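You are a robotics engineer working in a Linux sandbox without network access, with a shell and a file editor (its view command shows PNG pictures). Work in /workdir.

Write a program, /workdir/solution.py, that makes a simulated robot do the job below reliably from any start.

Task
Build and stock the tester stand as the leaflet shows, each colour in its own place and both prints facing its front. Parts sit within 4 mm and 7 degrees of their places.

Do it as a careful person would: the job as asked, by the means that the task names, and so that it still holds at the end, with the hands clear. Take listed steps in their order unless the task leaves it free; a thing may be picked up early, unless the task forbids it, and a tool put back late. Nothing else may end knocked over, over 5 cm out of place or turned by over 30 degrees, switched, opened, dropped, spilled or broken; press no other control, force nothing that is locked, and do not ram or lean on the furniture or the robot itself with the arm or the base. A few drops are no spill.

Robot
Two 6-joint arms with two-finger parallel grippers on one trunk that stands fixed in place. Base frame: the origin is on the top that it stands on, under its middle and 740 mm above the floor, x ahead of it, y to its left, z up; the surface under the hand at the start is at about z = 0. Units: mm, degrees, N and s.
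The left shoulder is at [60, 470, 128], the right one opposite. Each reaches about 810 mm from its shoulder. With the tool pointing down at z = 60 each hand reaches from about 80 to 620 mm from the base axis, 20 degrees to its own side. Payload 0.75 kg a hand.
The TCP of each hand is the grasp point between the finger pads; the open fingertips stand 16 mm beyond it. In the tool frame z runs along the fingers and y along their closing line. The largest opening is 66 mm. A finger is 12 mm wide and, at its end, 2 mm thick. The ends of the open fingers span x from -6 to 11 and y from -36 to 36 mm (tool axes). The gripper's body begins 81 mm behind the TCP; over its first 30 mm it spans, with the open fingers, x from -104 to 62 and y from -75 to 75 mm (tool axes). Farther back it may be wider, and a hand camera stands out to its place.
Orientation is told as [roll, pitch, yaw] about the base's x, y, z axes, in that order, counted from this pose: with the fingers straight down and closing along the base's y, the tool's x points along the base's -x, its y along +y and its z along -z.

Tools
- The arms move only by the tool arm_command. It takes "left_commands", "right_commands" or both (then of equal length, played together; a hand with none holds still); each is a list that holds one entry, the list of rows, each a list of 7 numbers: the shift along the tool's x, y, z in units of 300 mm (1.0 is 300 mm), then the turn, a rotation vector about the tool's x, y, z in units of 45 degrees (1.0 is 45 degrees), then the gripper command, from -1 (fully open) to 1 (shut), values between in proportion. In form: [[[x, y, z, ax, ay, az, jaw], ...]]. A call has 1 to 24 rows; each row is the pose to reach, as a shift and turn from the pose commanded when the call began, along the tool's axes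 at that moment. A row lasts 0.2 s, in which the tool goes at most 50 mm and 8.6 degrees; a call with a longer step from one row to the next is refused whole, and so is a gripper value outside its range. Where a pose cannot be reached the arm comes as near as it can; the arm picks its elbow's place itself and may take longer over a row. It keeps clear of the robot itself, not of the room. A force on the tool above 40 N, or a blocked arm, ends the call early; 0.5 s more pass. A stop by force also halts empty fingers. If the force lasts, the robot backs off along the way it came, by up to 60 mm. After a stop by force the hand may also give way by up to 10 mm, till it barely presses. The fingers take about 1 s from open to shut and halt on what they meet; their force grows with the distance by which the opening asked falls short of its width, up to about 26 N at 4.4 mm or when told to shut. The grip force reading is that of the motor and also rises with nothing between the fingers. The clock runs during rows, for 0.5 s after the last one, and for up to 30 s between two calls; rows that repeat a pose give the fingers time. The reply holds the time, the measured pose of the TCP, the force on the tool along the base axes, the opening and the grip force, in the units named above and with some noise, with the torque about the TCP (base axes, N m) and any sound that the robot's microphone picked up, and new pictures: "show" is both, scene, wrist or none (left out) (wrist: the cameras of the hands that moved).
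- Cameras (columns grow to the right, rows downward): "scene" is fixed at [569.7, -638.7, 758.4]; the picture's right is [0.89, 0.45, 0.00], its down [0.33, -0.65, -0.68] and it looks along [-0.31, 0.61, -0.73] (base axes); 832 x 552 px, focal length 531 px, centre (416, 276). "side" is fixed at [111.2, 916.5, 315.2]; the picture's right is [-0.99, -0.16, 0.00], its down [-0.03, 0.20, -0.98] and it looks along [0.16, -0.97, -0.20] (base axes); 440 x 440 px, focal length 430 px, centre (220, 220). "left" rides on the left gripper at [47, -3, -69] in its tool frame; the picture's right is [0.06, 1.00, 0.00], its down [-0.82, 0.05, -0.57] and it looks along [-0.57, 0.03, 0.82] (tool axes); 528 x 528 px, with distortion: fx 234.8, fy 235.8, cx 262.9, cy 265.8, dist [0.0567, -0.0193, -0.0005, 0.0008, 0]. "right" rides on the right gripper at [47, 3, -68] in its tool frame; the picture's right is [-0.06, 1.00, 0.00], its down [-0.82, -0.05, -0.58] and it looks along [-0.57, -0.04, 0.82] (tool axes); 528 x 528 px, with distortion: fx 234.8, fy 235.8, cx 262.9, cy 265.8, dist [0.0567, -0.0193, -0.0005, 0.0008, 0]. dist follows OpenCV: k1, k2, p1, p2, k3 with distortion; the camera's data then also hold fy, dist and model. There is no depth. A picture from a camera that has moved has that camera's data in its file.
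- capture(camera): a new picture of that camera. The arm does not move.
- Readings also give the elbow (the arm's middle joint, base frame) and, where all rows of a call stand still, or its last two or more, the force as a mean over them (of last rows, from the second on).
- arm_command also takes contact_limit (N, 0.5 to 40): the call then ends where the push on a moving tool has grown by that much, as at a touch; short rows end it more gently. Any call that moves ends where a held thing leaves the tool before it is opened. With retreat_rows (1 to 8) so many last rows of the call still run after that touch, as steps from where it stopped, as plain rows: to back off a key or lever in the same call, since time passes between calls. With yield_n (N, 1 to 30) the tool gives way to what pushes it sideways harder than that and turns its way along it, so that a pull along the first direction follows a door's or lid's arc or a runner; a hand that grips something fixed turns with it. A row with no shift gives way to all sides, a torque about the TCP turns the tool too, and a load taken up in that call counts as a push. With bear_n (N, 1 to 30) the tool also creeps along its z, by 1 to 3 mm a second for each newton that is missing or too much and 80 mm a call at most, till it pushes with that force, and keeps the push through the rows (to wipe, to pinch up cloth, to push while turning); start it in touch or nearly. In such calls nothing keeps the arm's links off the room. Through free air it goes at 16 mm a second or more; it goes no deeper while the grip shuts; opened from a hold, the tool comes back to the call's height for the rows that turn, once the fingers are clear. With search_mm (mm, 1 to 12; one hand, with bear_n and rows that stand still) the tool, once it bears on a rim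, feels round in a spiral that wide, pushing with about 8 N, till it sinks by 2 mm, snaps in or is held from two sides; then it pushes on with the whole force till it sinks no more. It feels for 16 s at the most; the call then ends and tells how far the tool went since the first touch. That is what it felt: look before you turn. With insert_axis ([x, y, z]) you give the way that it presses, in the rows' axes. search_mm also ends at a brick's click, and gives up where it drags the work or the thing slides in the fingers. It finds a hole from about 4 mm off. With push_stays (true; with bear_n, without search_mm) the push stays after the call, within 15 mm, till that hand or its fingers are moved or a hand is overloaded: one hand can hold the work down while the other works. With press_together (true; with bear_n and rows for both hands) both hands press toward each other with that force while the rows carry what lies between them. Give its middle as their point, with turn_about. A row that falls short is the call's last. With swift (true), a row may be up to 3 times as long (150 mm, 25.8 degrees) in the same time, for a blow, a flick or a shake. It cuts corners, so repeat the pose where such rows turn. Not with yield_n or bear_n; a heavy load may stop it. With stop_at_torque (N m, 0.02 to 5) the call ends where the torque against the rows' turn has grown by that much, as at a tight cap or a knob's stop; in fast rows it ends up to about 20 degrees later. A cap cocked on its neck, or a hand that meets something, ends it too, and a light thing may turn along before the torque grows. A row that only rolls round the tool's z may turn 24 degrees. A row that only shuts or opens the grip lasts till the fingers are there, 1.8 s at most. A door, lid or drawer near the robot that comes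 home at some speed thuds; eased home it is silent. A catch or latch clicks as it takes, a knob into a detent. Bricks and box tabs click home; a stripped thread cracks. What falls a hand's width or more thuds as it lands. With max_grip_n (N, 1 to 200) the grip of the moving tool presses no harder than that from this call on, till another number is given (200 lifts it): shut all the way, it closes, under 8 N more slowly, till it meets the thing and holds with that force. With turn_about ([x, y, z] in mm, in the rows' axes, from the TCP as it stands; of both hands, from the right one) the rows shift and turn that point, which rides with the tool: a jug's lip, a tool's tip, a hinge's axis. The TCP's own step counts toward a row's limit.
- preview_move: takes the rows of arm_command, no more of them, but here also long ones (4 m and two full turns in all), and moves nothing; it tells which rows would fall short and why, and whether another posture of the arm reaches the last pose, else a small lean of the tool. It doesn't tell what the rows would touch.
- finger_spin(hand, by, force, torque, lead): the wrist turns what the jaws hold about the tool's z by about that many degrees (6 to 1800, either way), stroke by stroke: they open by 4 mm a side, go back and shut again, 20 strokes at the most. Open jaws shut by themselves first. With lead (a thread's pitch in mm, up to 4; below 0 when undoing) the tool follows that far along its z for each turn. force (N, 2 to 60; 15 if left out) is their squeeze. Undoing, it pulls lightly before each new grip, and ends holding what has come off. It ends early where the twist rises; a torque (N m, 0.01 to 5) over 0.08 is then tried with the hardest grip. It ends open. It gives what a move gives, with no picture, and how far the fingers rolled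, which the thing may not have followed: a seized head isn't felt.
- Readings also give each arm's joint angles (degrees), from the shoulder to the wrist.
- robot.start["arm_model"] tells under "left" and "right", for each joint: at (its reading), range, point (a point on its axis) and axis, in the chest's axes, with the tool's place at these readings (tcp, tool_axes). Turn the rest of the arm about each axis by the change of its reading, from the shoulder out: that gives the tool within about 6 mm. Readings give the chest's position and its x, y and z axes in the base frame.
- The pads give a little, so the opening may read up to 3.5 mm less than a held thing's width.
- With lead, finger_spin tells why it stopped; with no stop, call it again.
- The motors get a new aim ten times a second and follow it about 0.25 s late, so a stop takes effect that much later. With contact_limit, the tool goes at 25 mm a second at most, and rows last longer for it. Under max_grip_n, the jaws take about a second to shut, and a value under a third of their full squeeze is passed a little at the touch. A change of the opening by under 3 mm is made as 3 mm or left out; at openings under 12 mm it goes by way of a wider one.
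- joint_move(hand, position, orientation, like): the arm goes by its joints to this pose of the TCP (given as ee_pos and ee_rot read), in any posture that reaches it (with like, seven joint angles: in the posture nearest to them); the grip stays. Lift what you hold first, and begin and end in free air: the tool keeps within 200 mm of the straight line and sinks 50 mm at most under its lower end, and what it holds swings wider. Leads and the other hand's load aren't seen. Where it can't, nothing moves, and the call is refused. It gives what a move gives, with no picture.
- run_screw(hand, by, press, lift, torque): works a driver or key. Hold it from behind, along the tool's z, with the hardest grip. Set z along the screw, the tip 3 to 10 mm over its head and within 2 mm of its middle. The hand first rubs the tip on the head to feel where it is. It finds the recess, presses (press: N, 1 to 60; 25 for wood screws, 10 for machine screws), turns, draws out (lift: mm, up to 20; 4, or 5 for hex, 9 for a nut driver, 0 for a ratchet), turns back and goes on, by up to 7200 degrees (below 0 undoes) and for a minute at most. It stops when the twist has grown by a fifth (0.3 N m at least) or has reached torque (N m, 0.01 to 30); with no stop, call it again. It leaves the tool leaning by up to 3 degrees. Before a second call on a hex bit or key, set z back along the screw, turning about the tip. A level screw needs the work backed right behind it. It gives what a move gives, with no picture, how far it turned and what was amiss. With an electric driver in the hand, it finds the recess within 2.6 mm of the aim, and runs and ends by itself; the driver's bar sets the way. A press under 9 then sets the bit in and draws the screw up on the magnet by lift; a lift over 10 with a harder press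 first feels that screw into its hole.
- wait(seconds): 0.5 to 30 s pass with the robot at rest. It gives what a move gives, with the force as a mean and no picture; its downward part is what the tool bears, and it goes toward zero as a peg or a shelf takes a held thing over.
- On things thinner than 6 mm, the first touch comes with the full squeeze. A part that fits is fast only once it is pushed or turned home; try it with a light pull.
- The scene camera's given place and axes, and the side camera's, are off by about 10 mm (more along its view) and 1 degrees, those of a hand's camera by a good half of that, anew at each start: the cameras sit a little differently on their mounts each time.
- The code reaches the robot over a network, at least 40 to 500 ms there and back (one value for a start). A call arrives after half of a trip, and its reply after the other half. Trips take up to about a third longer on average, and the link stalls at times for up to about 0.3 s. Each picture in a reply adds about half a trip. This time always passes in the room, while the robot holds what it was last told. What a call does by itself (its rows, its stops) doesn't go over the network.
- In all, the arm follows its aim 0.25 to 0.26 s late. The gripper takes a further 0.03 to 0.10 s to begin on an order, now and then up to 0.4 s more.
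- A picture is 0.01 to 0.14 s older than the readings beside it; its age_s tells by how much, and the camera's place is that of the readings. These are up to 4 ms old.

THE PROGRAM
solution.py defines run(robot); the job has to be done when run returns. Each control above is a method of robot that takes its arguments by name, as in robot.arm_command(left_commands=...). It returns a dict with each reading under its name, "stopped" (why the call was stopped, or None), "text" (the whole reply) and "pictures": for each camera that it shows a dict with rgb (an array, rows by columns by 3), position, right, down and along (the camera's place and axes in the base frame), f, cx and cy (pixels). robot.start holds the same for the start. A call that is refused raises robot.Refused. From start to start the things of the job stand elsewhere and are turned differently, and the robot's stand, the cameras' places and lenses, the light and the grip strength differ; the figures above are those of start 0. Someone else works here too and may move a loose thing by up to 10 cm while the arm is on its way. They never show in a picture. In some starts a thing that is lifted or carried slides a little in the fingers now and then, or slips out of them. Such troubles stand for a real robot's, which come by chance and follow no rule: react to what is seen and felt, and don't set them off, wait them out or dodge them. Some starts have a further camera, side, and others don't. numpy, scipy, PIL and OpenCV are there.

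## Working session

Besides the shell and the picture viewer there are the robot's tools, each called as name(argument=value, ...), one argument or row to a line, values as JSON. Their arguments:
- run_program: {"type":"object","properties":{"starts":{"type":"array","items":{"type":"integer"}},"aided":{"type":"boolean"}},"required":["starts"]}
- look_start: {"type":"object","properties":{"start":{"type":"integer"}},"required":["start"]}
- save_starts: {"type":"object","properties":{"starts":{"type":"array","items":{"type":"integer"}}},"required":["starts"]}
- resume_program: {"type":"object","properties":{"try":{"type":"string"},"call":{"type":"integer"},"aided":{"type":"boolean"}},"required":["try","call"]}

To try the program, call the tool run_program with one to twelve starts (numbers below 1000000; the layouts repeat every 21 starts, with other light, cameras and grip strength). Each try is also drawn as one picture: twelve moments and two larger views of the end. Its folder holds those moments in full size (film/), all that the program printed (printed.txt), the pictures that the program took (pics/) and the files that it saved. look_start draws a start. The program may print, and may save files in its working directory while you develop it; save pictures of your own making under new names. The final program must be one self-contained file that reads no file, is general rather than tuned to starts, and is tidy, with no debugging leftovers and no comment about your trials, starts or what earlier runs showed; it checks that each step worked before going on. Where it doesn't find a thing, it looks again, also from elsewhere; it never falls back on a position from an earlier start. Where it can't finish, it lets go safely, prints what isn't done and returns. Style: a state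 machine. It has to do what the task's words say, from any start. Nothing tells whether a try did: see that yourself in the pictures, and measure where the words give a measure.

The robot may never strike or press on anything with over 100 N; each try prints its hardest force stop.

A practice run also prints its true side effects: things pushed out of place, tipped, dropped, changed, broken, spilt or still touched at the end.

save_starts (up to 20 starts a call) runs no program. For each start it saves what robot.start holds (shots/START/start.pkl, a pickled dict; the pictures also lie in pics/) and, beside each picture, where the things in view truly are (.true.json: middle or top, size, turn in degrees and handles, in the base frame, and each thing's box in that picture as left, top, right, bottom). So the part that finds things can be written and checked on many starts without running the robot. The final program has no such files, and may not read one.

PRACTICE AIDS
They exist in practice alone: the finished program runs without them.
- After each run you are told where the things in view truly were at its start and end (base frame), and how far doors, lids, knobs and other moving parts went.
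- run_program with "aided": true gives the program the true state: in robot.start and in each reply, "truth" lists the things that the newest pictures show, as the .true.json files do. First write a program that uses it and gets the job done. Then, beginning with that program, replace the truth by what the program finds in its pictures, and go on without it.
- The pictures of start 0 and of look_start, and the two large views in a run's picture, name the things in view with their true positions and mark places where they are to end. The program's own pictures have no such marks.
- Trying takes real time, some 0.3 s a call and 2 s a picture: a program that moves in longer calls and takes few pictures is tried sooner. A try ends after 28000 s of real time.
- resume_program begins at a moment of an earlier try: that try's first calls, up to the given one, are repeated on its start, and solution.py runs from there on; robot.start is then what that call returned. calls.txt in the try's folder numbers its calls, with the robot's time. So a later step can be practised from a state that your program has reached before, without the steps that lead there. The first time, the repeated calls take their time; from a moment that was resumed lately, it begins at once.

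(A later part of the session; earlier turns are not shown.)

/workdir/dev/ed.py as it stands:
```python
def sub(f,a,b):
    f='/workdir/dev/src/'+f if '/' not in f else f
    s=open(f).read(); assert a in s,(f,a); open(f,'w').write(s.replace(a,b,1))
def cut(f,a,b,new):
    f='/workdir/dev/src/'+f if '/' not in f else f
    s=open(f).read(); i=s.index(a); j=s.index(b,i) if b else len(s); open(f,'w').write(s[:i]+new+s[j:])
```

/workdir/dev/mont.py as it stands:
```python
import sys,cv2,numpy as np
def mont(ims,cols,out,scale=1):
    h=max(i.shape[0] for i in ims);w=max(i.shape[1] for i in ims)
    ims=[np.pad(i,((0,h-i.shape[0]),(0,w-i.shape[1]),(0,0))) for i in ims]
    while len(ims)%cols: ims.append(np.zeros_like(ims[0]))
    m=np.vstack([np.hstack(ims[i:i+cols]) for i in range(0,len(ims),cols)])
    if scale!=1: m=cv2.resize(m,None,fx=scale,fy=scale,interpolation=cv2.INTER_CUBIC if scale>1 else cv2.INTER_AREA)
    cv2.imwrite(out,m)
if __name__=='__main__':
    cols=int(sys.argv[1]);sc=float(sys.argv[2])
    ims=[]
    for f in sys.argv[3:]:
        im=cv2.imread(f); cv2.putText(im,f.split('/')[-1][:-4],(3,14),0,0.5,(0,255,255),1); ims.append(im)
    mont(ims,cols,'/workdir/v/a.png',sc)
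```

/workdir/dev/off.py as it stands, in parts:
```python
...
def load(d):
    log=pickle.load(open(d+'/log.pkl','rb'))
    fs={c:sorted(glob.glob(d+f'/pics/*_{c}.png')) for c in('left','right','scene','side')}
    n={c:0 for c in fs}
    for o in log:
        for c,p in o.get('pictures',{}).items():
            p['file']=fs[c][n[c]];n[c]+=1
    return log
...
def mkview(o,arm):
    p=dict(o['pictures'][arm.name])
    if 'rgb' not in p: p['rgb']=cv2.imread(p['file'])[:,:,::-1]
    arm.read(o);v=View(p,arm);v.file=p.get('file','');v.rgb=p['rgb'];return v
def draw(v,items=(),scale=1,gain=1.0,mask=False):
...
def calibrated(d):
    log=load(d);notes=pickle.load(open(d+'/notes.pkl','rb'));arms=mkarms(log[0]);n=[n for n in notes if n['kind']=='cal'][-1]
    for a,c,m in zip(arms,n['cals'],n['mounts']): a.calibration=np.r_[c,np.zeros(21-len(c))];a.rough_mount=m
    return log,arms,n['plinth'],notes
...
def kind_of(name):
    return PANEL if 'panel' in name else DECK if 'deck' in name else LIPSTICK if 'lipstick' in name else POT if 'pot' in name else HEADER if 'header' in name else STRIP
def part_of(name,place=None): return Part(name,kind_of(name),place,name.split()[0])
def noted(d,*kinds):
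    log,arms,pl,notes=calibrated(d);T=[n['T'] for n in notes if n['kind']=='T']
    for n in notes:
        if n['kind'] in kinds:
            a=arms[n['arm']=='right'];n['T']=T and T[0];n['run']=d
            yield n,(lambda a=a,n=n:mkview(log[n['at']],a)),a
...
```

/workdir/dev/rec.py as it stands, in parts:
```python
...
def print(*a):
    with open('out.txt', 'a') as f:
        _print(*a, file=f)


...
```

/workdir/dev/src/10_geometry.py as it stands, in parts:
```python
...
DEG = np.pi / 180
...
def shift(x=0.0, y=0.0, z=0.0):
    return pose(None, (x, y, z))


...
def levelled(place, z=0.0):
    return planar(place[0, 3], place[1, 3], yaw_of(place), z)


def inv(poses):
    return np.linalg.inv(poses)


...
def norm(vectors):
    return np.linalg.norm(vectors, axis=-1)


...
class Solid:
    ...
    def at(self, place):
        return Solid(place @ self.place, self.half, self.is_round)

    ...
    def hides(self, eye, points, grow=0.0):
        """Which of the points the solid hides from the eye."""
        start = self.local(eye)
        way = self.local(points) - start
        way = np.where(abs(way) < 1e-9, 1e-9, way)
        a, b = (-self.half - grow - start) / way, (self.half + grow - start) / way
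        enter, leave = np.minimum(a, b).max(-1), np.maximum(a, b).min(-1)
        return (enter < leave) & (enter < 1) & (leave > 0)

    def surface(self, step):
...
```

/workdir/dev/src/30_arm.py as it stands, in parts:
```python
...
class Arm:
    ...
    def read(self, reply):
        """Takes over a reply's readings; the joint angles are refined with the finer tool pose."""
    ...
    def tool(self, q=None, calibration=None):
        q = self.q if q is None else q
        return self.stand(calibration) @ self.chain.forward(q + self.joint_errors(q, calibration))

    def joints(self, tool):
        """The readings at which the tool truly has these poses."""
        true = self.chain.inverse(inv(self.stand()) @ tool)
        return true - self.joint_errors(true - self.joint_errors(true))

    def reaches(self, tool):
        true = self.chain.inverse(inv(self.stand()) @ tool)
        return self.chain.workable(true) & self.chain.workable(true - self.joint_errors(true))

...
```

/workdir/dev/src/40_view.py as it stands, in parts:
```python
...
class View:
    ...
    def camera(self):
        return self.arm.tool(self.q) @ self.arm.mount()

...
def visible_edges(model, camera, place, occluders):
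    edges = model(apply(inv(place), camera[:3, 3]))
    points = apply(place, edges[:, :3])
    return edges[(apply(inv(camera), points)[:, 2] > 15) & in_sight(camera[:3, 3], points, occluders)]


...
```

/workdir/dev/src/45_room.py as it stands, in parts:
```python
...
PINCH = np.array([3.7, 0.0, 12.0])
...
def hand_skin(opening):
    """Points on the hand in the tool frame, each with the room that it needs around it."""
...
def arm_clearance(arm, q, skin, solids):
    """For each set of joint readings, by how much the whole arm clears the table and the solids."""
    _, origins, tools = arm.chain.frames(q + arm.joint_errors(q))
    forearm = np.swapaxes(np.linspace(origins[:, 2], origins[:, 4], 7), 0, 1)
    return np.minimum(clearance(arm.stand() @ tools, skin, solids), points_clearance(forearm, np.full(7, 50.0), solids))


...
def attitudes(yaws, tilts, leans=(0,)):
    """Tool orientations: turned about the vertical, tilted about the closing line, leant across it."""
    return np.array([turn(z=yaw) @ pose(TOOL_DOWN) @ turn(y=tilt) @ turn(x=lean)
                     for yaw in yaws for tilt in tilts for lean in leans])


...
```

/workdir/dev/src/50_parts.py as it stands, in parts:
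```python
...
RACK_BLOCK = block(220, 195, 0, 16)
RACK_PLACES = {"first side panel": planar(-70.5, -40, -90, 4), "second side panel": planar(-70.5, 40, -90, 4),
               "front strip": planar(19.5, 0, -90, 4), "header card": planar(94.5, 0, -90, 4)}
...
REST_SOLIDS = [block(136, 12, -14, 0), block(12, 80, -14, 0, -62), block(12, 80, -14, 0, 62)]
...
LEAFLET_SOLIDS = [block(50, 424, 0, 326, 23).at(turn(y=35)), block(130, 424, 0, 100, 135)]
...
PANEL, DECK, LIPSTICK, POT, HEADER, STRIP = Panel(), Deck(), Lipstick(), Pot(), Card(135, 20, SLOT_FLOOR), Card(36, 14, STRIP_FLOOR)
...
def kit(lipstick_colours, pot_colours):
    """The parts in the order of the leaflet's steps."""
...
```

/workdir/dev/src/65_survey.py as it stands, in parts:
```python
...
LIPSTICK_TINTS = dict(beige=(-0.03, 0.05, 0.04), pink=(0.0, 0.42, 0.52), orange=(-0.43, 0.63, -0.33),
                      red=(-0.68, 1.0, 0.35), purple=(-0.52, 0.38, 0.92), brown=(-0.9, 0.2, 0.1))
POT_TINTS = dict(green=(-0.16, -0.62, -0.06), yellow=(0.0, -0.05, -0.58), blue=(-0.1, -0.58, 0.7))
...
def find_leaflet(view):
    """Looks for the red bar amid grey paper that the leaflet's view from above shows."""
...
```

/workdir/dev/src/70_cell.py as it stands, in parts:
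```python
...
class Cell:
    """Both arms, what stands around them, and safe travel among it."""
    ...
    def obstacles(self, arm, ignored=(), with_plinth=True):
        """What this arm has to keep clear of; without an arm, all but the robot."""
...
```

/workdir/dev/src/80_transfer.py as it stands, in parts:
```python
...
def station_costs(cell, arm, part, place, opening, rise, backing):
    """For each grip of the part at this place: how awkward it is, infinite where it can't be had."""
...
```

View /workdir/v/a.png

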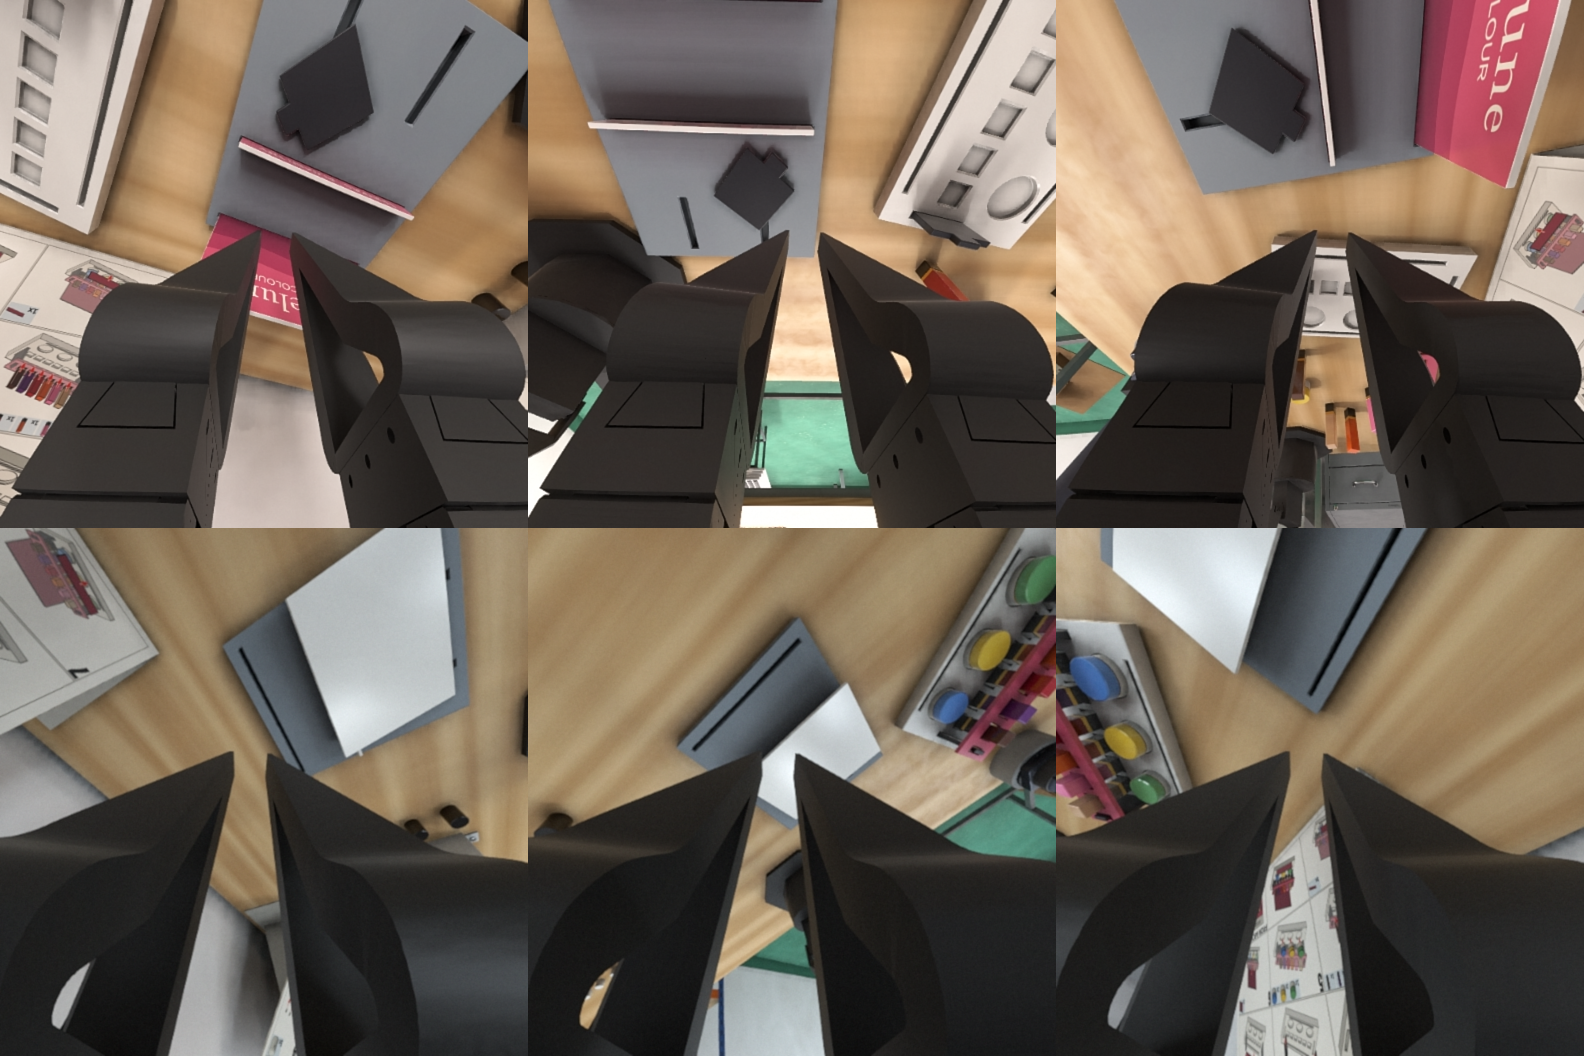

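```bash
cd /workdir && python3 - <<'E'
import glob,re
for d in sorted(glob.glob('runs/01[89]*')+glob.glob('runs/020*'),key=lambda d:int(d.split('start')[1])%21):
    s=[]
    for l in open(d+'/out.txt'):
        if l.startswith('=='): nm=l.split()[1][:2]+l.split()[2][0]
        if l.startswith(' hand'):
            z=float(l.split('[')[1].split(']')[0].split()[2]);s.append('%s%+d'%(nm,round(z)) if abs(z)>2.4 else '.')
        if 'left the tool' in l: s.append(nm+'OUT')
        if 'not where' in l: s.append('(moved)')
    print(d[5:],' '.join(s[:18]))
E
sed -n '/== yellow/,$p' runs/020_start29/out.txt | head -14; head -8 runs/020_start41/out.txt | cut -c1-400
```

```text
020_start21 . . . . pil+4 . . . . . . . . blb-7 . .
020_start22 . sesOUT
018_start2 . . . . pil-3 . . rel-3 rel-6 rel-7 rel-3
019_start23 . ses+4 . . . . . . . . . . . frs-8
018_start3 . . . . . . . . . . . . . . frs-4
020_start26 . . ses-7 . . . . . . . . . . . .
018_start6 . . ses-6 lid-5 . pil+3 . . . . . (moved) . . . .
019_start7 . . lidOUT
020_start28 fis-3 ses-4 lidOUT . . . . rel-3 pul-3 . . . . hecOUT
020_start29 fis-7 . . . . . . . . . (moved) (moved) (moved) (moved) (moved) (moved) (moved) (moved)
019_start9 . . . . . . . . . . . . . frs-5
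020_start30 fis-5 . . . . . . . . . . . hec-7 frs-4
019_start10 . . . bel+3 . . . . . . . . . frs-9
020_start32 . . . . . . . . . brl-3 . . . hec-6 frs-8
020_start33 . . . bel+6 . . . . . . . . . .
019_start14 . . . . . . . . . . . . . . hec-6 frs-8
020_start36 . . . . . . orl+5 . . . . . . . .
019_start16 . . . . . . . . . . . . .
020_start37 . . . . . . . . . . . . hec-14 frs-7
020_start38 . . . . . . . . . . . . . .
019_start18 . . . . . . . . . . . . hec-5 frs-10
019_start19 . . . . . . . . . . . . . . . .
020_start41 
== yellow balm pot right cost 0.1 tilt 0 [ 0.  0. 15.] seat call 350
 pre [ 0.43  0.03  0.41 -0.  ] 0.77 35
 pre [-0.09  0.11  0.43  0.  ] 0.78 24
 pre [-0.  0.  0.  0.] 0.00 0
approach: the yellow balm pot is not where it was
search call 368 [('yel', 186, -358)]
== yellow balm pot right cost 0.1 tilt 0 [ 0.  0. 15.] seat call 368
 pre [-0.18  0.16  0.45 -0.  ] 0.78 34
 pre [0.16 0.05 0.49 0.  ] 0.78 26
 pre [ 0.  0.  0. -0.] 0.00 0
approach: the yellow balm pot is not where it was
search call 385 [('yel', 186, -358)]
== yellow balm pot right cost 0.1 tilt 0 [ 0.  0. 15.] seat call 385
 pre [ 0.36  0.11  0.45 -0.  ] 0.78 35
  cpu calibrate 25
  cpu survey 29
survey call 70 [('fir', 216, 210), ('sec', 216, 290), ('lip', 402, -245), ('bei', 287, -282), ('pin', 202, -18), ('ora', 249, 22), ('red', 8, -236), ('pur', 240, -127), ('bro', 194, -304), ('gre', 233, -378), ('yel', 195, -180), ('blu', 328, -360), ('hea', 381, 251), ('fro', 306, 251)]
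choose: no grip takes the first side panel to its seat
  cpu search 10
search: the first side panel is not to be found
search: the first side panel is not to be found
search: the first side panel is not to be found
```

```bash
cd /workdir && cat > dev/t_x.py <<'E'
exec(open('/workdir/dev/off.py').read())
ims=[]
for n,v,a in noted('runs/020_start29','pre'):
    if 'yellow' in n['name'] and len(ims)<3:
        v=v();p=part_of(n['name']);ims.append(draw(v,[(p.edges,n['fit'])],2)[100:900,200:900])
mont(ims,3,'v/a.png',.7)
E
python3 dev/t_x.py
```

```text
(no output)
```

View /workdir/v/a.png

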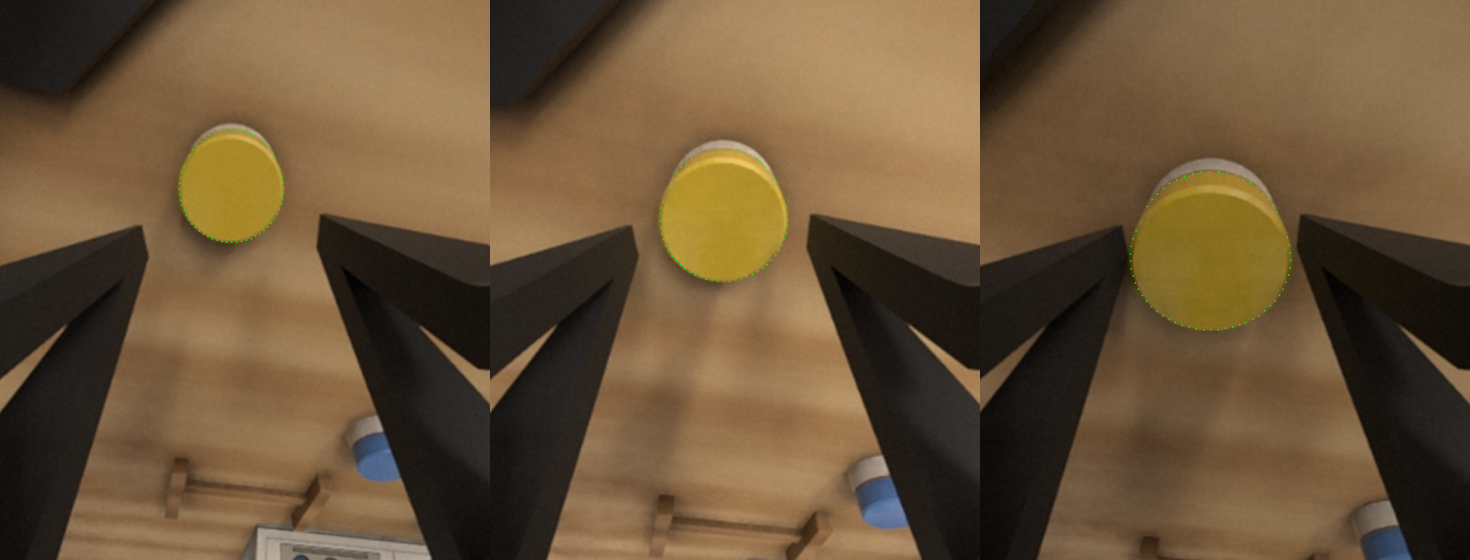

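```bash
cd /workdir && cat >> dev/off.py <<'E'
def cell_of(d,index=0):
    log,arms,pl,notes=calibrated(d);c=Cell(types.SimpleNamespace(start=log[0]));c.arms=arms;c.plinth=pl
    m=[n for n in notes if n['kind']=='map'][index];c.parts=kit(list(LIPSTICK_TINTS),list(POT_TINTS))
    for p in c.parts: p.place=m['places'][p.name]
    first=[n for n in notes if n['kind']=='map'][0]['places']
    del c.fixtures['unseen parts']
    v=[mkview(o,a) for o in log if o['tag']=='read_leaflet' for a in arms if a.name in o['pictures']][-1]
    c.fixtures['leaflet']=[s.at(levelled(find_leaflet(v).place)) for s in LEAFLET_SOLIDS]
    c.fixtures['rest']=[s.at(first['lipstick deck']) for s in REST_SOLIDS]
    c.fixtures['rack']=[RACK_BLOCK.at(first['first side panel']@inv(RACK_PLACES['first side panel']))]
    for a in arms: a.read(log[m['at']])
    return c,log,notes
E
cat > dev/t_x.py <<'E'
exec(open('/workdir/dev/off.py').read())
c,log,notes=cell_of('runs/020_start29')
n=[n for n in notes if n['kind']=='pre' and 'yellow' in n['name']][2]
a=c.arms[1];v=mkview(log[n['at']],a);c.arms[0].read(log[n['at']]);p=c.parts[10];print(v.camera[:3,3],p.name)
for s in c.obstacles(a,(p,)):
    k=len(visible_edges(p.edges,v.camera,n['guess'],[s]))
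    if k<60: print(k,s.place[:3,3],s.half)
c,log,notes=cell_of('runs/020_start41')
f,s=c.parts[:2];print(c.fixtures['leaflet'][0].place[:3,3])
for p in (f,s):
  for a in c.arms:
    for nm,pl,op,ri,ba in (('rack',p.place,18,28,45),('seat',c.plinth@p.seat,14,28,20),('seat-take',c.plinth@p.seat,18,28,45)):
        print(p.name,a.name,nm,pl[:2,3].round(),station_costs(c,a,p,pl,op,ri,ba).round(0))
E
python3 dev/t_x.py
```

```text
[ 146.63 -364.96   99.38] yellow balm pot
0 [  60. -470.   35.] [115. 115.  35.]
[586.17 -35.04 120.33]
first side panel left rack [216. 210.] [ 2.  1.  1.  0.  0.  0.  0.  0. inf inf inf  0.  0.  0.  0.  0.  0.  0.  1.  1.]
first side panel left seat [373. 116.] [ 2.  1.  1.  1. inf inf inf inf inf inf inf  1. inf inf inf inf inf  0.  1.  1.]
first side panel left seat-take [373. 116.] [ 2.  1.  1.  3. inf inf inf inf inf inf inf inf inf inf inf inf inf  0.  1.  1.]
first side panel right rack [216. 210.] [inf inf inf inf inf inf inf inf inf inf inf inf inf inf inf inf inf inf inf inf]
first side panel right seat [373. 116.] [inf inf inf inf inf inf inf inf inf inf inf inf inf inf inf inf inf inf inf inf]
first side panel right seat-take [373. 116.] [inf inf inf inf inf inf inf inf inf inf inf inf inf inf inf inf inf inf inf inf]
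second side panel left rack [216. 290.] [ 2.  1.  1.  0.  0.  0.  0.  0. inf inf inf  1.  0.  0.  0.  0.  0.  0.  1.  2.]
second side panel left seat [388. -91.] [inf inf inf inf inf inf inf inf inf inf inf inf inf inf inf inf inf inf inf inf]
second side panel left seat-take [388. -91.] [inf inf inf inf inf inf inf inf inf inf inf inf inf inf inf inf inf inf inf inf]
second side panel right rack [216. 290.] [inf inf inf inf inf inf inf inf inf inf inf inf inf inf inf inf inf inf inf inf]
second side panel right seat [388. -91.] [ 4.  1.  1.  0.  0.  0.  0.  0. inf inf inf inf  2.  0.  0.  0.  0.  0. inf inf]
second side panel right seat-take [388. -91.] [ 4.  1.  1.  0.  0.  0.  0.  1. inf inf inf inf inf  0.  0.  0.  0.  0. inf inf]
```

```bash
cd /workdir && python3 - <<'E'
exec(open('dev/ed.py').read())
sub('10_geometry.py','''        return (enter < leave) & (enter < 1) & (leave > 0)
''','''        result = (enter < leave) & (enter < 1) & (leave > 0)
        if self.is_round:
            nearest = np.clip(-way[:, :2] @ start[:2] / norm(way[:, :2]) ** 2, np.maximum(enter, 0), np.minimum(leave, 1))
            result &= norm(start[:2] + nearest[:, None] * way[:, :2]) < self.half[0] + grow
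        return result
''')
E
cat > dev/t_x.py <<'E'
exec(open('/workdir/dev/off.py').read())
for d in sorted(glob.glob('runs/01[89]*')+glob.glob('runs/020*'),key=lambda d:int(d.split('start')[1])%21):
    log,arms,pl,notes=calibrated(d);s=[]
    for n in notes:
        if n['kind']=='over':
            a=arms[n['arm']=='right'];o=log[n['at']];a.read(o);P=a.tool()@inv(n['grip'])
            ts=[t for t in o.get('truth',[]) if t['name'] in n['name'] and norm(np.array(t['centre'][:2])-P[:2,3])<15]
            k=kind_of(n['name']);h={PANEL:34,DECK:3,LIPSTICK:37,POT:14,HEADER:67.5,STRIP:18}[k]
            s.append('%s%+d'%(n['name'][0]+n['name'].split()[-1][0],round(ts[0]['centre'][2]-h-P[2,3])) if ts else '?')
    print('%-12s'%d[5:],' '.join(s[:16]))
E
python3 dev/t_x.py
```

```text
020_start21  fp+1 sp+0 ld-2 bl-1 pl+0 ol+0 rl-3 pl+1 bl+0 gp-1 gp+1 yp-2 yp+0 bp-7 hc-1 fs+0
020_start22  fp+0
018_start2   fp+1 sp+1 ld+1 bl+0 pl-2 ol+0 rl-1 rl-7 rl-7 rl-8 rl-8
019_start23  fp+1 sp+1 ld+0 bl-1 pl+0 ol+1 rl-1 pl+0 bl+0 gp+0 yp+0 bp+0 hc+0 fs+0
018_start3   fp+0 sp+0 ld+0 bl+0 pl+0 pl-4 ol-1 rl+0 pl+0 bl+0 gp+0 yp+0 bp-1 hc+0 fs+0
020_start26  fp+0 fp+0 sp-7 ld+0 bl+1 pl+0 ol+0 rl+1 pl+0 bl+1 gp+1 yp+0 bp+0 hc+0 fs+0
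018_start6   fp+0 fp-1 sp-6 ld-4 bl+0 pl+1 ol+2 rl+0 pl+0 bl-1 gp+0 yp+0 bp+1 hc+0 fs+0
019_start7   fp+0 sp-1
020_start28  fp-2 sp+0 ld+0 bl-1 pl-1 ol+0 rl-3 pl-2 bl-1 gp+0 yp-1 bp+0
020_start29  fp-6 sp-1 ld-1 bl+0 pl+0 ol+0 rl-1 pl+0 bl+0 gp+1
019_start9   fp+0 sp-1 ld-1 bl-1 pl-1 ol-1 rl+0 pl-2 bl+0 gp-1 yp+0 bp-1 hc+0 fs+0
020_start30  fp-5 sp+0 ld-1 bl-1 pl-1 ol-2 rl+0 pl-3 bl-1 gp-1 yp-1 bp+0 hc-6 fs-1
019_start10  fp-1 sp+0 ld+1 bl+1 pl+1 ol+0 rl+0 pl+1 bl+0 gp+1 yp+2 bp+2 hc-1 fs-1
020_start32  fp+1 sp+1 ld+0 bl+0 pl-1 ol+0 rl+0 pl+0 pl+0 bl-3 gp-1 yp+0 bp-1 hc+0 fs-3
020_start33  fp+0 sp+0 ld-1 bl-1 pl+0 ol+0 rl+0 pl+0 bl+0 gp-1 yp+0 bp+0 hc+0 fs+0
019_start14  fp+0 sp+0 ld-2 bl-2 pl+0 ol+1 rl+0 pl+0 bl-2 gp-1 yp-1 yp+0 bp+0 bp-1 hc-1 fs+0
020_start36  fp+0 fp+0 sp+0 ld+0 bl+0 pl+0 ol+0 rl+0 pl+0 bl+0 gp+0 yp+0 bp+0 hc-1 fs-1
019_start16  fp-1 sp+0 ld+1 bl+0 pl-1 ol+2 rl+0 pl+1 bl+1 gp+1 yp+1 bp+0 hc+0
020_start37  fp-1 sp+1 ld+0 bl+1 pl+0 ol+1 rl+0 pl+1 bl-1 gp+0 yp+0 bp+1 hc-15 fs-1
020_start38  fp+0 sp+0 ld+0 bl+1 pl+0 ol+0 rl+1 pl+0 bl+0 gp+1 yp+1 bp+1 hc-1 fs-1
019_start18  fp-1 sp+1 ld+0 bl+0 pl+2 ol+0 rl+0 pl+0 bl-1 gp+2 yp+2 bp+0 hc-1 fs+0
019_start19  fp+1 sp+0 ld+0 bl+0 pl-2 ol+0 rl+0 pl+1 bl+0 gp+0 yp+0 bp+0 bp+0 hc-1 hc-1 fs+0
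020_start41  
```

```bash
cd /workdir && cat > dev/t_x.py <<'E'
exec(open('/workdir/dev/off.py').read())
c,log,notes=cell_of('runs/020_start41')
f,s=c.parts[:2]
ch=c.arms[0].chain;print(ch.upper,ch.forearm,ch.hand,ch.limits/DEG,[a.calibration[:6]/DEG for a in c.arms])
for p,a in ((s,c.arms[0]),(f,c.arms[1])):
    pl=c.plinth@p.seat
    for az in (90,-90):
      for t in (-70,-60,-50,-40,-30,40,50,60):
        T=pl@shift(0,0,40)@attitudes([az],[t])[0]@shift(*-PINCH)
        w=T[:3,3]-T[:3,2]*ch.hand-a.chain.shoulder;q=a.joints(T[None])
        if w[0]<300: print(a.name,az,t,round(norm(w)),(q[0]/DEG).round(),a.reaches(np.array([T,shift(z=28)@T,shift(z=-4)@T,T@shift(z=-20),T@shift(z=-45)])),arm_clearance(a,q,hand_skin(14),c.obstacles(None,(p,))))
E
python3 dev/t_x.py; ls runs/012_start4; python3 - <<'E'
import pickle
log=pickle.load(open('/workdir/runs/012_start4/log.pkl','rb'))
import collections
print(collections.Counter((o['tag'],t['name'],t.get('tilt'),tuple(t['centre'])) for o in log for t in o.get('truth',[]) if t.get('tilt',0)>20 and 'leaf' not in t['name']))
E
```

```text
[ 59.52  -0.   300.05] 300.00554994866343 199.8315540649174 [[-175.  175.]
 [-104.   70.]
 [   2.  178.]
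 [-175.  175.]
 [-105.  126.]
 [-175.  175.]] [array([-0.1 ,  0.71, -0.06, -0.12, -0.23, -1.88]), array([-0.03,  0.12,  0.22,  1.08, -1.27, -1.17])]
left 90 -70 590 [-77.  67.  36.  72.  78. -98.] [False False False False  True] [-10.81]
left 90 -60 593 [-76.  65.  33.  61.  77. -90.] [False  True False  True  True] [3.11]
left 90 -50 600 [-74.  66.  26.  50.  80. -82.] [False False False False  True] [14.77]
left 90 -40 609 [-71.  71.  11.  39.  87. -72.] [False False False False False] [16.9]
left 90 -30 620 [-68.  69.  11.  29.  90. -68.] [False False False False False] [15.31]
left -90 40 607 [-72.  71.  11.  39.  87. 107.] [False False False False False] [-11.65]
left -90 50 598 [-74.  66.  28.  50.  79.  97.] [False False False  True  True] [-12.05]
left -90 60 592 [-76.  65.  34.  61.  77.  88.] [False  True False  True  True] [-14.]
right 90 -70 584 [ 79.  64.  41. -74.  72. 101.] [False  True False  True  True] [-9.08]
right 90 -60 589 [ 77.  63.  37. -62.  71.  92.] [ True  True  True  True  True] [3.11]
right 90 -50 598 [ 75.  65.  28. -50.  75.  81.] [False False False  True  True] [17.21]
right 90 -40 610 [ 73.  71.  11. -38.  84.  70.] [False False False False False] [16.76]
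right 90 -30 625 [ 70.  69.  11. -28.  88.  66.] [False False False False False] [14.64]
right -90 40 607 [  73.   71.   11.  -38.   84. -110.] [False False False False False] [17.2]
right -90 50 596 [ 75.  64.  30. -50.  74. -97.] [False  True False  True  True] [15.8]
right -90 60 588 [ 77.  63.  38. -63.  71. -87.] [ True  True  True  True  True] [-8.64]
calls.txt
film
film.png
log.pkl
notes.pkl
pics
printed.txt
solution.py
Counter({('pre red lipstick', 'beige lipstick', 90, (240.0, -138.0, 10.0)): 19, ('pre red lipstick', 'pink lipstick', 88, (104.0, -13.0, 79.0)): 19, ('pre red lipstick', 'orange lipstick', 94, (134.0, 21.0, 82.0)): 19, ('pre pink lipstick', 'beige lipstick', 90, (240.0, -138.0, 10.0)): 18, ('pre yellow balm pot', 'beige lipstick', 90, (240.0, -111.0, 10.0)): 18, ('pre yellow balm pot', 'pink lipstick', 90, (84.0, -22.0, 78.0)): 18, ('pre yellow balm pot', 'orange lipstick', 90, (149.0, 15.0, 32.0)): 18, ('pre yellow balm pot', 'red lipstick', 90, (186.0, -201.0, 10.0)): 18, ('pre yellow balm pot', 'purple lipstick', 109, (218.0, -15.0, 21.0)): 18, ('pre yellow balm pot', 'brown lipstick', 90, (253.0, 73.0, 10.0)): 18, ('pre yellow balm pot', 'green balm pot', 41, (190.0, -58.0, 23.0)): 18, ('pre red lipstick', 'red lipstick', 90, (186.0, -201.0, 10.0)): 17, ('over red lipstick', 'beige lipstick', 90, (240.0, -138.0, 10.0)): 15, ('over red lipstick', 'pink lipstick', 88, (104.0, -13.0, 79.0)): 15, ('over red lipstick', 'orange lipstick', 94, (134.0, 21.0, 82.0)): 15, ('over red lipstick', 'red lipstick', 90, (186.0, -201.0, 10.0)): 15, ('over purple lipstick', 'beige lipstick', 90, (240.0, -138.0, 10.0)): 15, ('over purple lipstick', 'red lipstick', 90, (186.0, -201.0, 10.0)): 15, ('over brown lipstick', 'beige lipstick', 90, (240.0, -138.0, 10.0)):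 15, ('over brown lipstick', 'red lipstick', 90, (186.0, -201.0, 10.0)): 15, ('over brown lipstick', 'purple lipstick', 112, (215.0, -14.0, 23.0)): 15, ('pre brown lipstick', 'beige lipstick', 90, (240.0, -138.0, 10.0)): 14, ('pre brown lipstick', 'pink lipstick', 90, (91.0, -15.0, 78.0)): 14, ('pre brown lipstick', 'orange lipstick', 90, (112.0, 23.0, 78.0)): 14, ('pre brown lipstick', 'red lipstick', 90, (186.0, -201.0, 10.0)): 14, ('pre brown lipstick', 'purple lipstick', 112, (215.0, -14.0, 23.0)): 14, ('pre purple lipstick', 'beige lipstick', 90, (240.0, -138.0, 10.0)): 13, ('pre purple lipstick', 'pink lipstick', 90, (90.0, -12.0, 78.0)): 13, ('pre purple lipstick', 'orange lipstick', 90, (113.0, 26.0, 78.0)): 13, ('pre purple lipstick', 'red lipstick', 90, (186.0, -201.0, 10.0)): 13, ('over purple lipstick', 'pink lipstick', 90, (91.0, -12.0, 78.0)): 12, ('over purple lipstick', 'orange lipstick', 90, (113.0, 27.0, 78.0)): 12, ('over brown lipstick', 'pink lipstick', 90, (91.0, -15.0, 78.0)): 12, ('over brown lipstick', 'orange lipstick', 90, (112.0, 23.0, 78.0)): 12, ('over green balm pot', 'red lipstick', 90, (186.0, -201.0, 10.0)): 12, ('over green balm pot', 'brown lipstick', 90, (253.0, 73.0, 10.0)): 12, ('pre green balm pot', 'beige lipstick', 90, (240.0, -138.0, 10.0)): 11, ('pre green balm pot', 'pink lipstick', 90, (95.0, -26.0, 78.0)): 11, ('pre green balm pot', 'orange lipstick', 90, (158.0, 15.0, 32.0)): 11, ('pre green balm pot', 'red lipstick', 90, (186.0, -201.0, 10.0)): 11, ('pre green balm pot', 'purple lipstick', 111, (217.0, -18.0, 22.0)): 11, ('pre green balm pot', 'brown lipstick', 90, (253.0, 73.0, 10.0)): 11, ('over green balm pot', 'beige lipstick', 90, (240.0, -111.0, 10.0)): 11, ('pre orange lipstick', 'beige lipstick', 90, (240.0, -138.0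, 10.0)): 10, ('pre orange lipstick', 'pink lipstick', 87, (137.0, -13.0, 82.0)): 10, ('over orange lipstick', 'beige lipstick', 90, (240.0, -138.0, 10.0)): 9, ('over green balm pot', 'pink lipstick', 90, (84.0, -22.0, 78.0)): 9, ('over green balm pot', 'orange lipstick', 90, (149.0, 15.0, 32.0)): 9, ('over green balm pot', 'purple lipstick', 108, (216.0, -17.0, 21.0)): 9, ('over pink lipstick', 'beige lipstick', 90, (240.0, -138.0, 10.0)): 8, ('over orange lipstick', 'pink lipstick', 87, (118.0, -15.0, 82.0)): 4, ('seated pink lipstick', 'beige lipstick', 90, (240.0, -138.0, 10.0)): 3, ('seated orange lipstick', 'beige lipstick', 90, (240.0, -138.0, 10.0)): 3, ('seated red lipstick', 'beige lipstick', 90, (240.0, -138.0, 10.0)): 3, ('seated red lipstick', 'red lipstick', 90, (186.0, -201.0, 10.0)): 3, ('seated purple lipstick', 'beige lipstick', 90, (240.0, -138.0, 10.0)): 3, ('seated purple lipstick', 'red lipstick', 90, (186.0, -201.0, 10.0)): 3, ('seated brown lipstick', 'beige lipstick', 90, (240.0, -138.0, 10.0)): 3, ('seated brown lipstick', 'red lipstick', 90, (186.0, -201.0, 10.0)): 3, ('over green balm pot', 'pink lipstick', 90, (95.0, -26.0, 78.0)): 3, ('over green balm pot', 'orange lipstick', 90, (158.0, 15.0, 32.0)): 3, ('seated green balm pot', 'beige lipstick', 90, (240.0, -111.0, 10.0)): 3, ('seated green balm pot', 'pink lipstick', 90, (84.0, -22.0, 78.0)): 3, ('seated green balm pot', 'orange lipstick', 90, (149.0, 15.0, 32.0)): 3, ('seated green balm pot', 'red lipstick', 90, (186.0, -201.0, 10.0)): 3, ('seated green balm pot', 'brown lipstick', 90, (253.0, 73.0, 10.0)): 3, ('seated beige lipstick', 'beige lipstick', 90, (240.0, -138.0, 10.0)): 2, ('lift pink lipstick', 'beige lipstick', 90, (240.0, -138.0, 10.0)): 2, ('hover pink lipstick', 'beige lipstick',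 90, (240.0, -138.0, 10.0)): 2, ('in pink lipstick', 'beige lipstick', 90, (240.0, -138.0, 10.0)): 2, ('done pink lipstick', 'beige lipstick', 90, (240.0, -138.0, 10.0)): 2, ('done pink lipstick', 'pink lipstick', 87, (137.0, -13.0, 82.0)): 2, ('lift orange lipstick', 'beige lipstick', 90, (240.0, -138.0, 10.0)): 2, ('lift orange lipstick', 'pink lipstick', 87, (137.0, -13.0, 82.0)): 2, ('over orange lipstick', 'pink lipstick', 86, (120.0, -14.0, 83.0)): 2, ('over orange lipstick', 'pink lipstick', 86, (118.0, -15.0, 82.0)): 2, ('hover orange lipstick', 'beige lipstick', 90, (240.0, -138.0, 10.0)): 2, ('in orange lipstick', 'beige lipstick', 90, (240.0, -138.0, 10.0)): 2, ('done orange lipstick', 'beige lipstick', 90, (240.0, -138.0, 10.0)): 2, ('done orange lipstick', 'pink lipstick', 88, (104.0, -13.0, 79.0)): 2, ('done orange lipstick', 'orange lipstick', 94, (134.0, 21.0, 82.0)): 2, ('lift red lipstick', 'beige lipstick', 90, (240.0, -138.0, 10.0)): 2, ('lift red lipstick', 'pink lipstick', 88, (104.0, -13.0, 79.0)): 2, ('lift red lipstick', 'orange lipstick', 94, (134.0, 21.0, 82.0)): 2, ('lift red lipstick', 'red lipstick', 90, (186.0, -201.0, 10.0)): 2, ('hover red lipstick', 'beige lipstick', 90, (240.0, -138.0, 10.0)): 2, ('hover red lipstick', 'pink lipstick', 88, (104.0, -13.0, 79.0)): 2, ('hover red lipstick', 'orange lipstick', 94, (134.0, 21.0, 82.0)): 2, ('hover red lipstick', 'red lipstick', 90, (186.0, -201.0, 10.0)): 2, ('in red lipstick', 'beige lipstick', 90, (240.0, -138.0, 10.0)): 2, ('in red lipstick', 'red lipstick', 90, (186.0, -201.0, 10.0)): 2, ('lift purple lipstick', 'beige lipstick', 90, (240.0, -138.0, 10.0)): 2, ('lift purple lipstick', 'pink lipstick', 90, (90.0, -12.0, 78.0)): 2, ('lift purple lipstick', 'orange lipstick', 90, (113.0, 26.0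, 78.0)): 2, ('lift purple lipstick', 'red lipstick', 90, (186.0, -201.0, 10.0)): 2, ('over purple lipstick', 'pink lipstick', 93, (86.0, -10.0, 79.0)): 2, ('over purple lipstick', 'orange lipstick', 89, (109.0, 27.0, 80.0)): 2, ('hover purple lipstick', 'beige lipstick', 90, (240.0, -138.0, 10.0)): 2, ('hover purple lipstick', 'red lipstick', 90, (186.0, -201.0, 10.0)): 2, ('in purple lipstick', 'beige lipstick', 90, (240.0, -138.0, 10.0)): 2, ('in purple lipstick', 'red lipstick', 90, (186.0, -201.0, 10.0)): 2, ('lift brown lipstick', 'beige lipstick', 90, (240.0, -138.0, 10.0)): 2, ('lift brown lipstick', 'pink lipstick', 90, (91.0, -15.0, 78.0)): 2, ('lift brown lipstick', 'orange lipstick', 90, (112.0, 23.0, 78.0)): 2, ('lift brown lipstick', 'red lipstick', 90, (186.0, -201.0, 10.0)): 2, ('lift brown lipstick', 'purple lipstick', 112, (215.0, -14.0, 23.0)): 2, ('over brown lipstick', 'pink lipstick', 90, (91.0, -13.0, 78.0)): 2, ('over brown lipstick', 'orange lipstick', 90, (113.0, 25.0, 77.0)): 2, ('hover brown lipstick', 'beige lipstick', 90, (240.0, -138.0, 10.0)): 2, ('hover brown lipstick', 'pink lipstick', 90, (91.0, -15.0, 78.0)): 2, ('hover brown lipstick', 'red lipstick', 90, (186.0, -201.0, 10.0)): 2, ('hover brown lipstick', 'purple lipstick', 112, (215.0, -14.0, 23.0)): 2, ('in brown lipstick', 'beige lipstick', 90, (240.0, -138.0, 10.0)): 2, ('in brown lipstick', 'red lipstick', 90, (186.0, -201.0, 10.0)): 2, ('in brown lipstick', 'purple lipstick', 112, (215.0, -14.0, 23.0)): 2, ('seated brown lipstick', 'purple lipstick', 112, (215.0, -14.0, 23.0)): 2, ('lift green balm pot', 'beige lipstick', 90, (240.0, -138.0, 10.0)): 2, ('lift green balm pot', 'pink lipstick', 90, (95.0, -26.0, 78.0)): 2, ('lift green balm pot', 'orange lipstick', 90, (158.0, 15.0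, 32.0)): 2, ('lift green balm pot', 'red lipstick', 90, (186.0, -201.0, 10.0)): 2, ('lift green balm pot', 'purple lipstick', 111, (217.0, -18.0, 22.0)): 2, ('lift green balm pot', 'brown lipstick', 90, (253.0, 73.0, 10.0)): 2, ('over green balm pot', 'purple lipstick', 111, (218.0, -16.0, 22.0)): 2, ('hover green balm pot', 'beige lipstick', 90, (240.0, -111.0, 10.0)): 2, ('hover green balm pot', 'pink lipstick', 90, (84.0, -22.0, 78.0)): 2, ('hover green balm pot', 'orange lipstick', 90, (149.0, 15.0, 32.0)): 2, ('hover green balm pot', 'red lipstick', 90, (186.0, -201.0, 10.0)): 2, ('hover green balm pot', 'purple lipstick', 108, (216.0, -17.0, 21.0)): 2, ('hover green balm pot', 'brown lipstick', 90, (253.0, 73.0, 10.0)): 2, ('in green balm pot', 'beige lipstick', 90, (240.0, -111.0, 10.0)): 2, ('in green balm pot', 'pink lipstick', 90, (84.0, -22.0, 78.0)): 2, ('in green balm pot', 'orange lipstick', 90, (149.0, 15.0, 32.0)): 2, ('in green balm pot', 'red lipstick', 90, (186.0, -201.0, 10.0)): 2, ('in green balm pot', 'purple lipstick', 108, (217.0, -17.0, 21.0)): 2, ('in green balm pot', 'brown lipstick', 90, (253.0, 73.0, 10.0)): 2, ('seated green balm pot', 'purple lipstick', 109, (218.0, -15.0, 21.0)): 2, ('lift yellow balm pot', 'beige lipstick', 90, (240.0, -111.0, 10.0)): 2, ('lift yellow balm pot', 'pink lipstick', 90, (84.0, -22.0, 78.0)): 2, ('lift yellow balm pot', 'orange lipstick', 90, (149.0, 15.0, 32.0)): 2, ('lift yellow balm pot', 'red lipstick', 90, (186.0, -201.0, 10.0)): 2, ('lift yellow balm pot', 'purple lipstick', 109, (218.0, -15.0, 21.0)): 2, ('lift yellow balm pot', 'brown lipstick', 90, (253.0, 73.0, 10.0)): 2, ('lift yellow balm pot', 'green balm pot', 41, (190.0, -58.0, 23.0)): 2, ('in beige lipstick', 'beige lipstick', 64, (134.0, -50.0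, 86.0)): 1, ('seated beige lipstick', 'beige lipstick', 65, (134.0, -50.0, 86.0)): 1, ('done beige lipstick', 'beige lipstick', 90, (240.0, -138.0, 10.0)): 1, ('seated pink lipstick', 'pink lipstick', 23, (136.0, -17.0, 108.0)): 1, ('seated pink lipstick', 'pink lipstick', 89, (141.0, 4.0, 81.0)): 1, ('seated pink lipstick', 'pink lipstick', 87, (137.0, -13.0, 82.0)): 1, ('over orange lipstick', 'pink lipstick', 86, (118.0, -15.0, 83.0)): 1, ('hover orange lipstick', 'pink lipstick', 87, (118.0, -15.0, 82.0)): 1, ('hover orange lipstick', 'pink lipstick', 87, (118.0, -16.0, 82.0)): 1, ('in orange lipstick', 'pink lipstick', 87, (118.0, -16.0, 82.0)): 1, ('in orange lipstick', 'pink lipstick', 81, (93.0, -8.0, 86.0)): 1, ('in orange lipstick', 'orange lipstick', 87, (134.0, 19.0, 84.0)): 1, ('seated orange lipstick', 'pink lipstick', 82, (93.0, -8.0, 85.0)): 1, ('seated orange lipstick', 'orange lipstick', 88, (134.0, 19.0, 84.0)): 1, ('seated orange lipstick', 'pink lipstick', 75, (98.0, -13.0, 90.0)): 1, ('seated orange lipstick', 'orange lipstick', 92, (135.0, 15.0, 81.0)): 1, ('seated orange lipstick', 'pink lipstick', 88, (104.0, -13.0, 79.0)): 1, ('seated orange lipstick', 'orange lipstick', 94, (134.0, 21.0, 82.0)): 1, ('in red lipstick', 'pink lipstick', 88, (104.0, -13.0, 79.0)): 1, ('in red lipstick', 'orange lipstick', 94, (134.0, 21.0, 82.0)): 1, ('in red lipstick', 'pink lipstick', 81, (95.0, -11.0, 83.0)): 1, ('in red lipstick', 'orange lipstick', 91, (130.0, 23.0, 81.0)): 1, ('seated red lipstick', 'pink lipstick', 90, (92.0, -11.0, 78.0)): 1, ('seated red lipstick', 'orange lipstick', 90, (126.0, 25.0, 78.0)): 1, ('seated red lipstick', 'pink lipstick', 90, (90.0, -12.0, 77.0)): 1, ('seated red lipstick', 'orange lipstick', 90, (113.0, 26.0, 77.0)): 1, ('seated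 red lipstick', 'pink lipstick', 90, (90.0, -12.0, 78.0)): 1, ('seated red lipstick', 'orange lipstick', 90, (113.0, 26.0, 78.0)): 1, ('done red lipstick', 'beige lipstick', 90, (240.0, -138.0, 10.0)): 1, ('done red lipstick', 'pink lipstick', 90, (90.0, -12.0, 78.0)): 1, ('done red lipstick', 'orange lipstick', 90, (113.0, 26.0, 78.0)): 1, ('done red lipstick', 'red lipstick', 90, (186.0, -201.0, 10.0)): 1, ('over purple lipstick', 'pink lipstick', 94, (86.0, -11.0, 79.0)): 1, ('over purple lipstick', 'orange lipstick', 89, (108.0, 27.0, 80.0)): 1, ('hover purple lipstick', 'pink lipstick', 90, (91.0, -12.0, 78.0)): 1, ('hover purple lipstick', 'orange lipstick', 90, (113.0, 27.0, 78.0)): 1, ('hover purple lipstick', 'pink lipstick', 90, (91.0, -12.0, 77.0)): 1, ('hover purple lipstick', 'orange lipstick', 90, (113.0, 27.0, 77.0)): 1, ('in purple lipstick', 'pink lipstick', 90, (91.0, -11.0, 78.0)): 1, ('in purple lipstick', 'orange lipstick', 90, (113.0, 27.0, 77.0)): 1, ('in purple lipstick', 'pink lipstick', 89, (92.0, -13.0, 78.0)): 1, ('in purple lipstick', 'orange lipstick', 90, (114.0, 25.0, 77.0)): 1, ('seated purple lipstick', 'pink lipstick', 88, (92.0, -13.0, 78.0)): 1, ('seated purple lipstick', 'orange lipstick', 90, (114.0, 25.0, 77.0)): 1, ('seated purple lipstick', 'pink lipstick', 90, (92.0, -11.0, 78.0)): 1, ('seated purple lipstick', 'orange lipstick', 90, (114.0, 27.0, 78.0)): 1, ('seated purple lipstick', 'pink lipstick', 90, (91.0, -15.0, 78.0)): 1, ('seated purple lipstick', 'orange lipstick', 90, (113.0, 23.0, 78.0)): 1, ('done purple lipstick', 'beige lipstick', 90, (240.0, -138.0, 10.0)): 1, ('done purple lipstick', 'pink lipstick', 90, (91.0, -15.0, 78.0)): 1, ('done purple lipstick', 'orange lipstick', 90, (113.0, 23.0, 78.0)): 1, ('done purple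 lipstick', 'red lipstick', 90, (186.0, -201.0, 10.0)): 1, ('over brown lipstick', 'pink lipstick', 90, (91.0, -14.0, 78.0)): 1, ('over brown lipstick', 'orange lipstick', 90, (112.0, 24.0, 78.0)): 1, ('hover brown lipstick', 'orange lipstick', 90, (112.0, 23.0, 78.0)): 1, ('hover brown lipstick', 'orange lipstick', 90, (112.0, 23.0, 77.0)): 1, ('in brown lipstick', 'pink lipstick', 90, (91.0, -15.0, 78.0)): 1, ('in brown lipstick', 'orange lipstick', 90, (112.0, 23.0, 77.0)): 1, ('in brown lipstick', 'pink lipstick', 89, (92.0, -13.0, 78.0)): 1, ('in brown lipstick', 'orange lipstick', 90, (113.0, 25.0, 77.0)): 1, ('seated brown lipstick', 'pink lipstick', 88, (94.0, -17.0, 78.0)): 1, ('seated brown lipstick', 'orange lipstick', 90, (116.0, 22.0, 77.0)): 1, ('seated brown lipstick', 'pink lipstick', 90, (96.0, -16.0, 78.0)): 1, ('seated brown lipstick', 'orange lipstick', 90, (117.0, 22.0, 78.0)): 1, ('seated brown lipstick', 'pink lipstick', 90, (94.0, -24.0, 78.0)): 1, ('seated brown lipstick', 'orange lipstick', 90, (116.0, 14.0, 78.0)): 1, ('seated brown lipstick', 'purple lipstick', 111, (216.0, -18.0, 22.0)): 1, ('done brown lipstick', 'beige lipstick', 90, (240.0, -138.0, 10.0)): 1, ('done brown lipstick', 'pink lipstick', 90, (94.0, -24.0, 78.0)): 1, ('done brown lipstick', 'orange lipstick', 90, (116.0, 14.0, 78.0)): 1, ('done brown lipstick', 'red lipstick', 90, (186.0, -201.0, 10.0)): 1, ('done brown lipstick', 'purple lipstick', 111, (216.0, -18.0, 22.0)): 1, ('over green balm pot', 'beige lipstick', 86, (240.0, -137.0, 12.0)): 1, ('over green balm pot', 'purple lipstick', 111, (217.0, -18.0, 22.0)): 1, ('seated green balm pot', 'purple lipstick', 108, (217.0, -17.0, 21.0)): 1, ('seated green balm pot', 'green balm pot', 42, (190.0, -53.0, 23.0)): 1, ('seated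 green balm pot', 'green balm pot', 41, (190.0, -58.0, 23.0)): 1, ('done green balm pot', 'beige lipstick', 90, (240.0, -111.0, 10.0)): 1, ('done green balm pot', 'pink lipstick', 90, (84.0, -22.0, 78.0)): 1, ('done green balm pot', 'orange lipstick', 90, (149.0, 15.0, 32.0)): 1, ('done green balm pot', 'red lipstick', 90, (186.0, -201.0, 10.0)): 1, ('done green balm pot', 'purple lipstick', 109, (218.0, -15.0, 21.0)): 1, ('done green balm pot', 'brown lipstick', 90, (253.0, 73.0, 10.0)): 1, ('done green balm pot', 'green balm pot', 41, (190.0, -58.0, 23.0)): 1, ('over yellow balm pot', 'beige lipstick', 90, (240.0, -111.0, 10.0)): 1, ('over yellow balm pot', 'pink lipstick', 90, (84.0, -22.0, 78.0)): 1, ('over yellow balm pot', 'orange lipstick', 90, (149.0, 15.0, 32.0)): 1, ('over yellow balm pot', 'red lipstick', 90, (186.0, -201.0, 10.0)): 1, ('over yellow balm pot', 'purple lipstick', 109, (218.0, -15.0, 21.0)): 1, ('over yellow balm pot', 'brown lipstick', 90, (253.0, 73.0, 10.0)): 1, ('over yellow balm pot', 'green balm pot', 41, (190.0, -58.0, 23.0)): 1})
```

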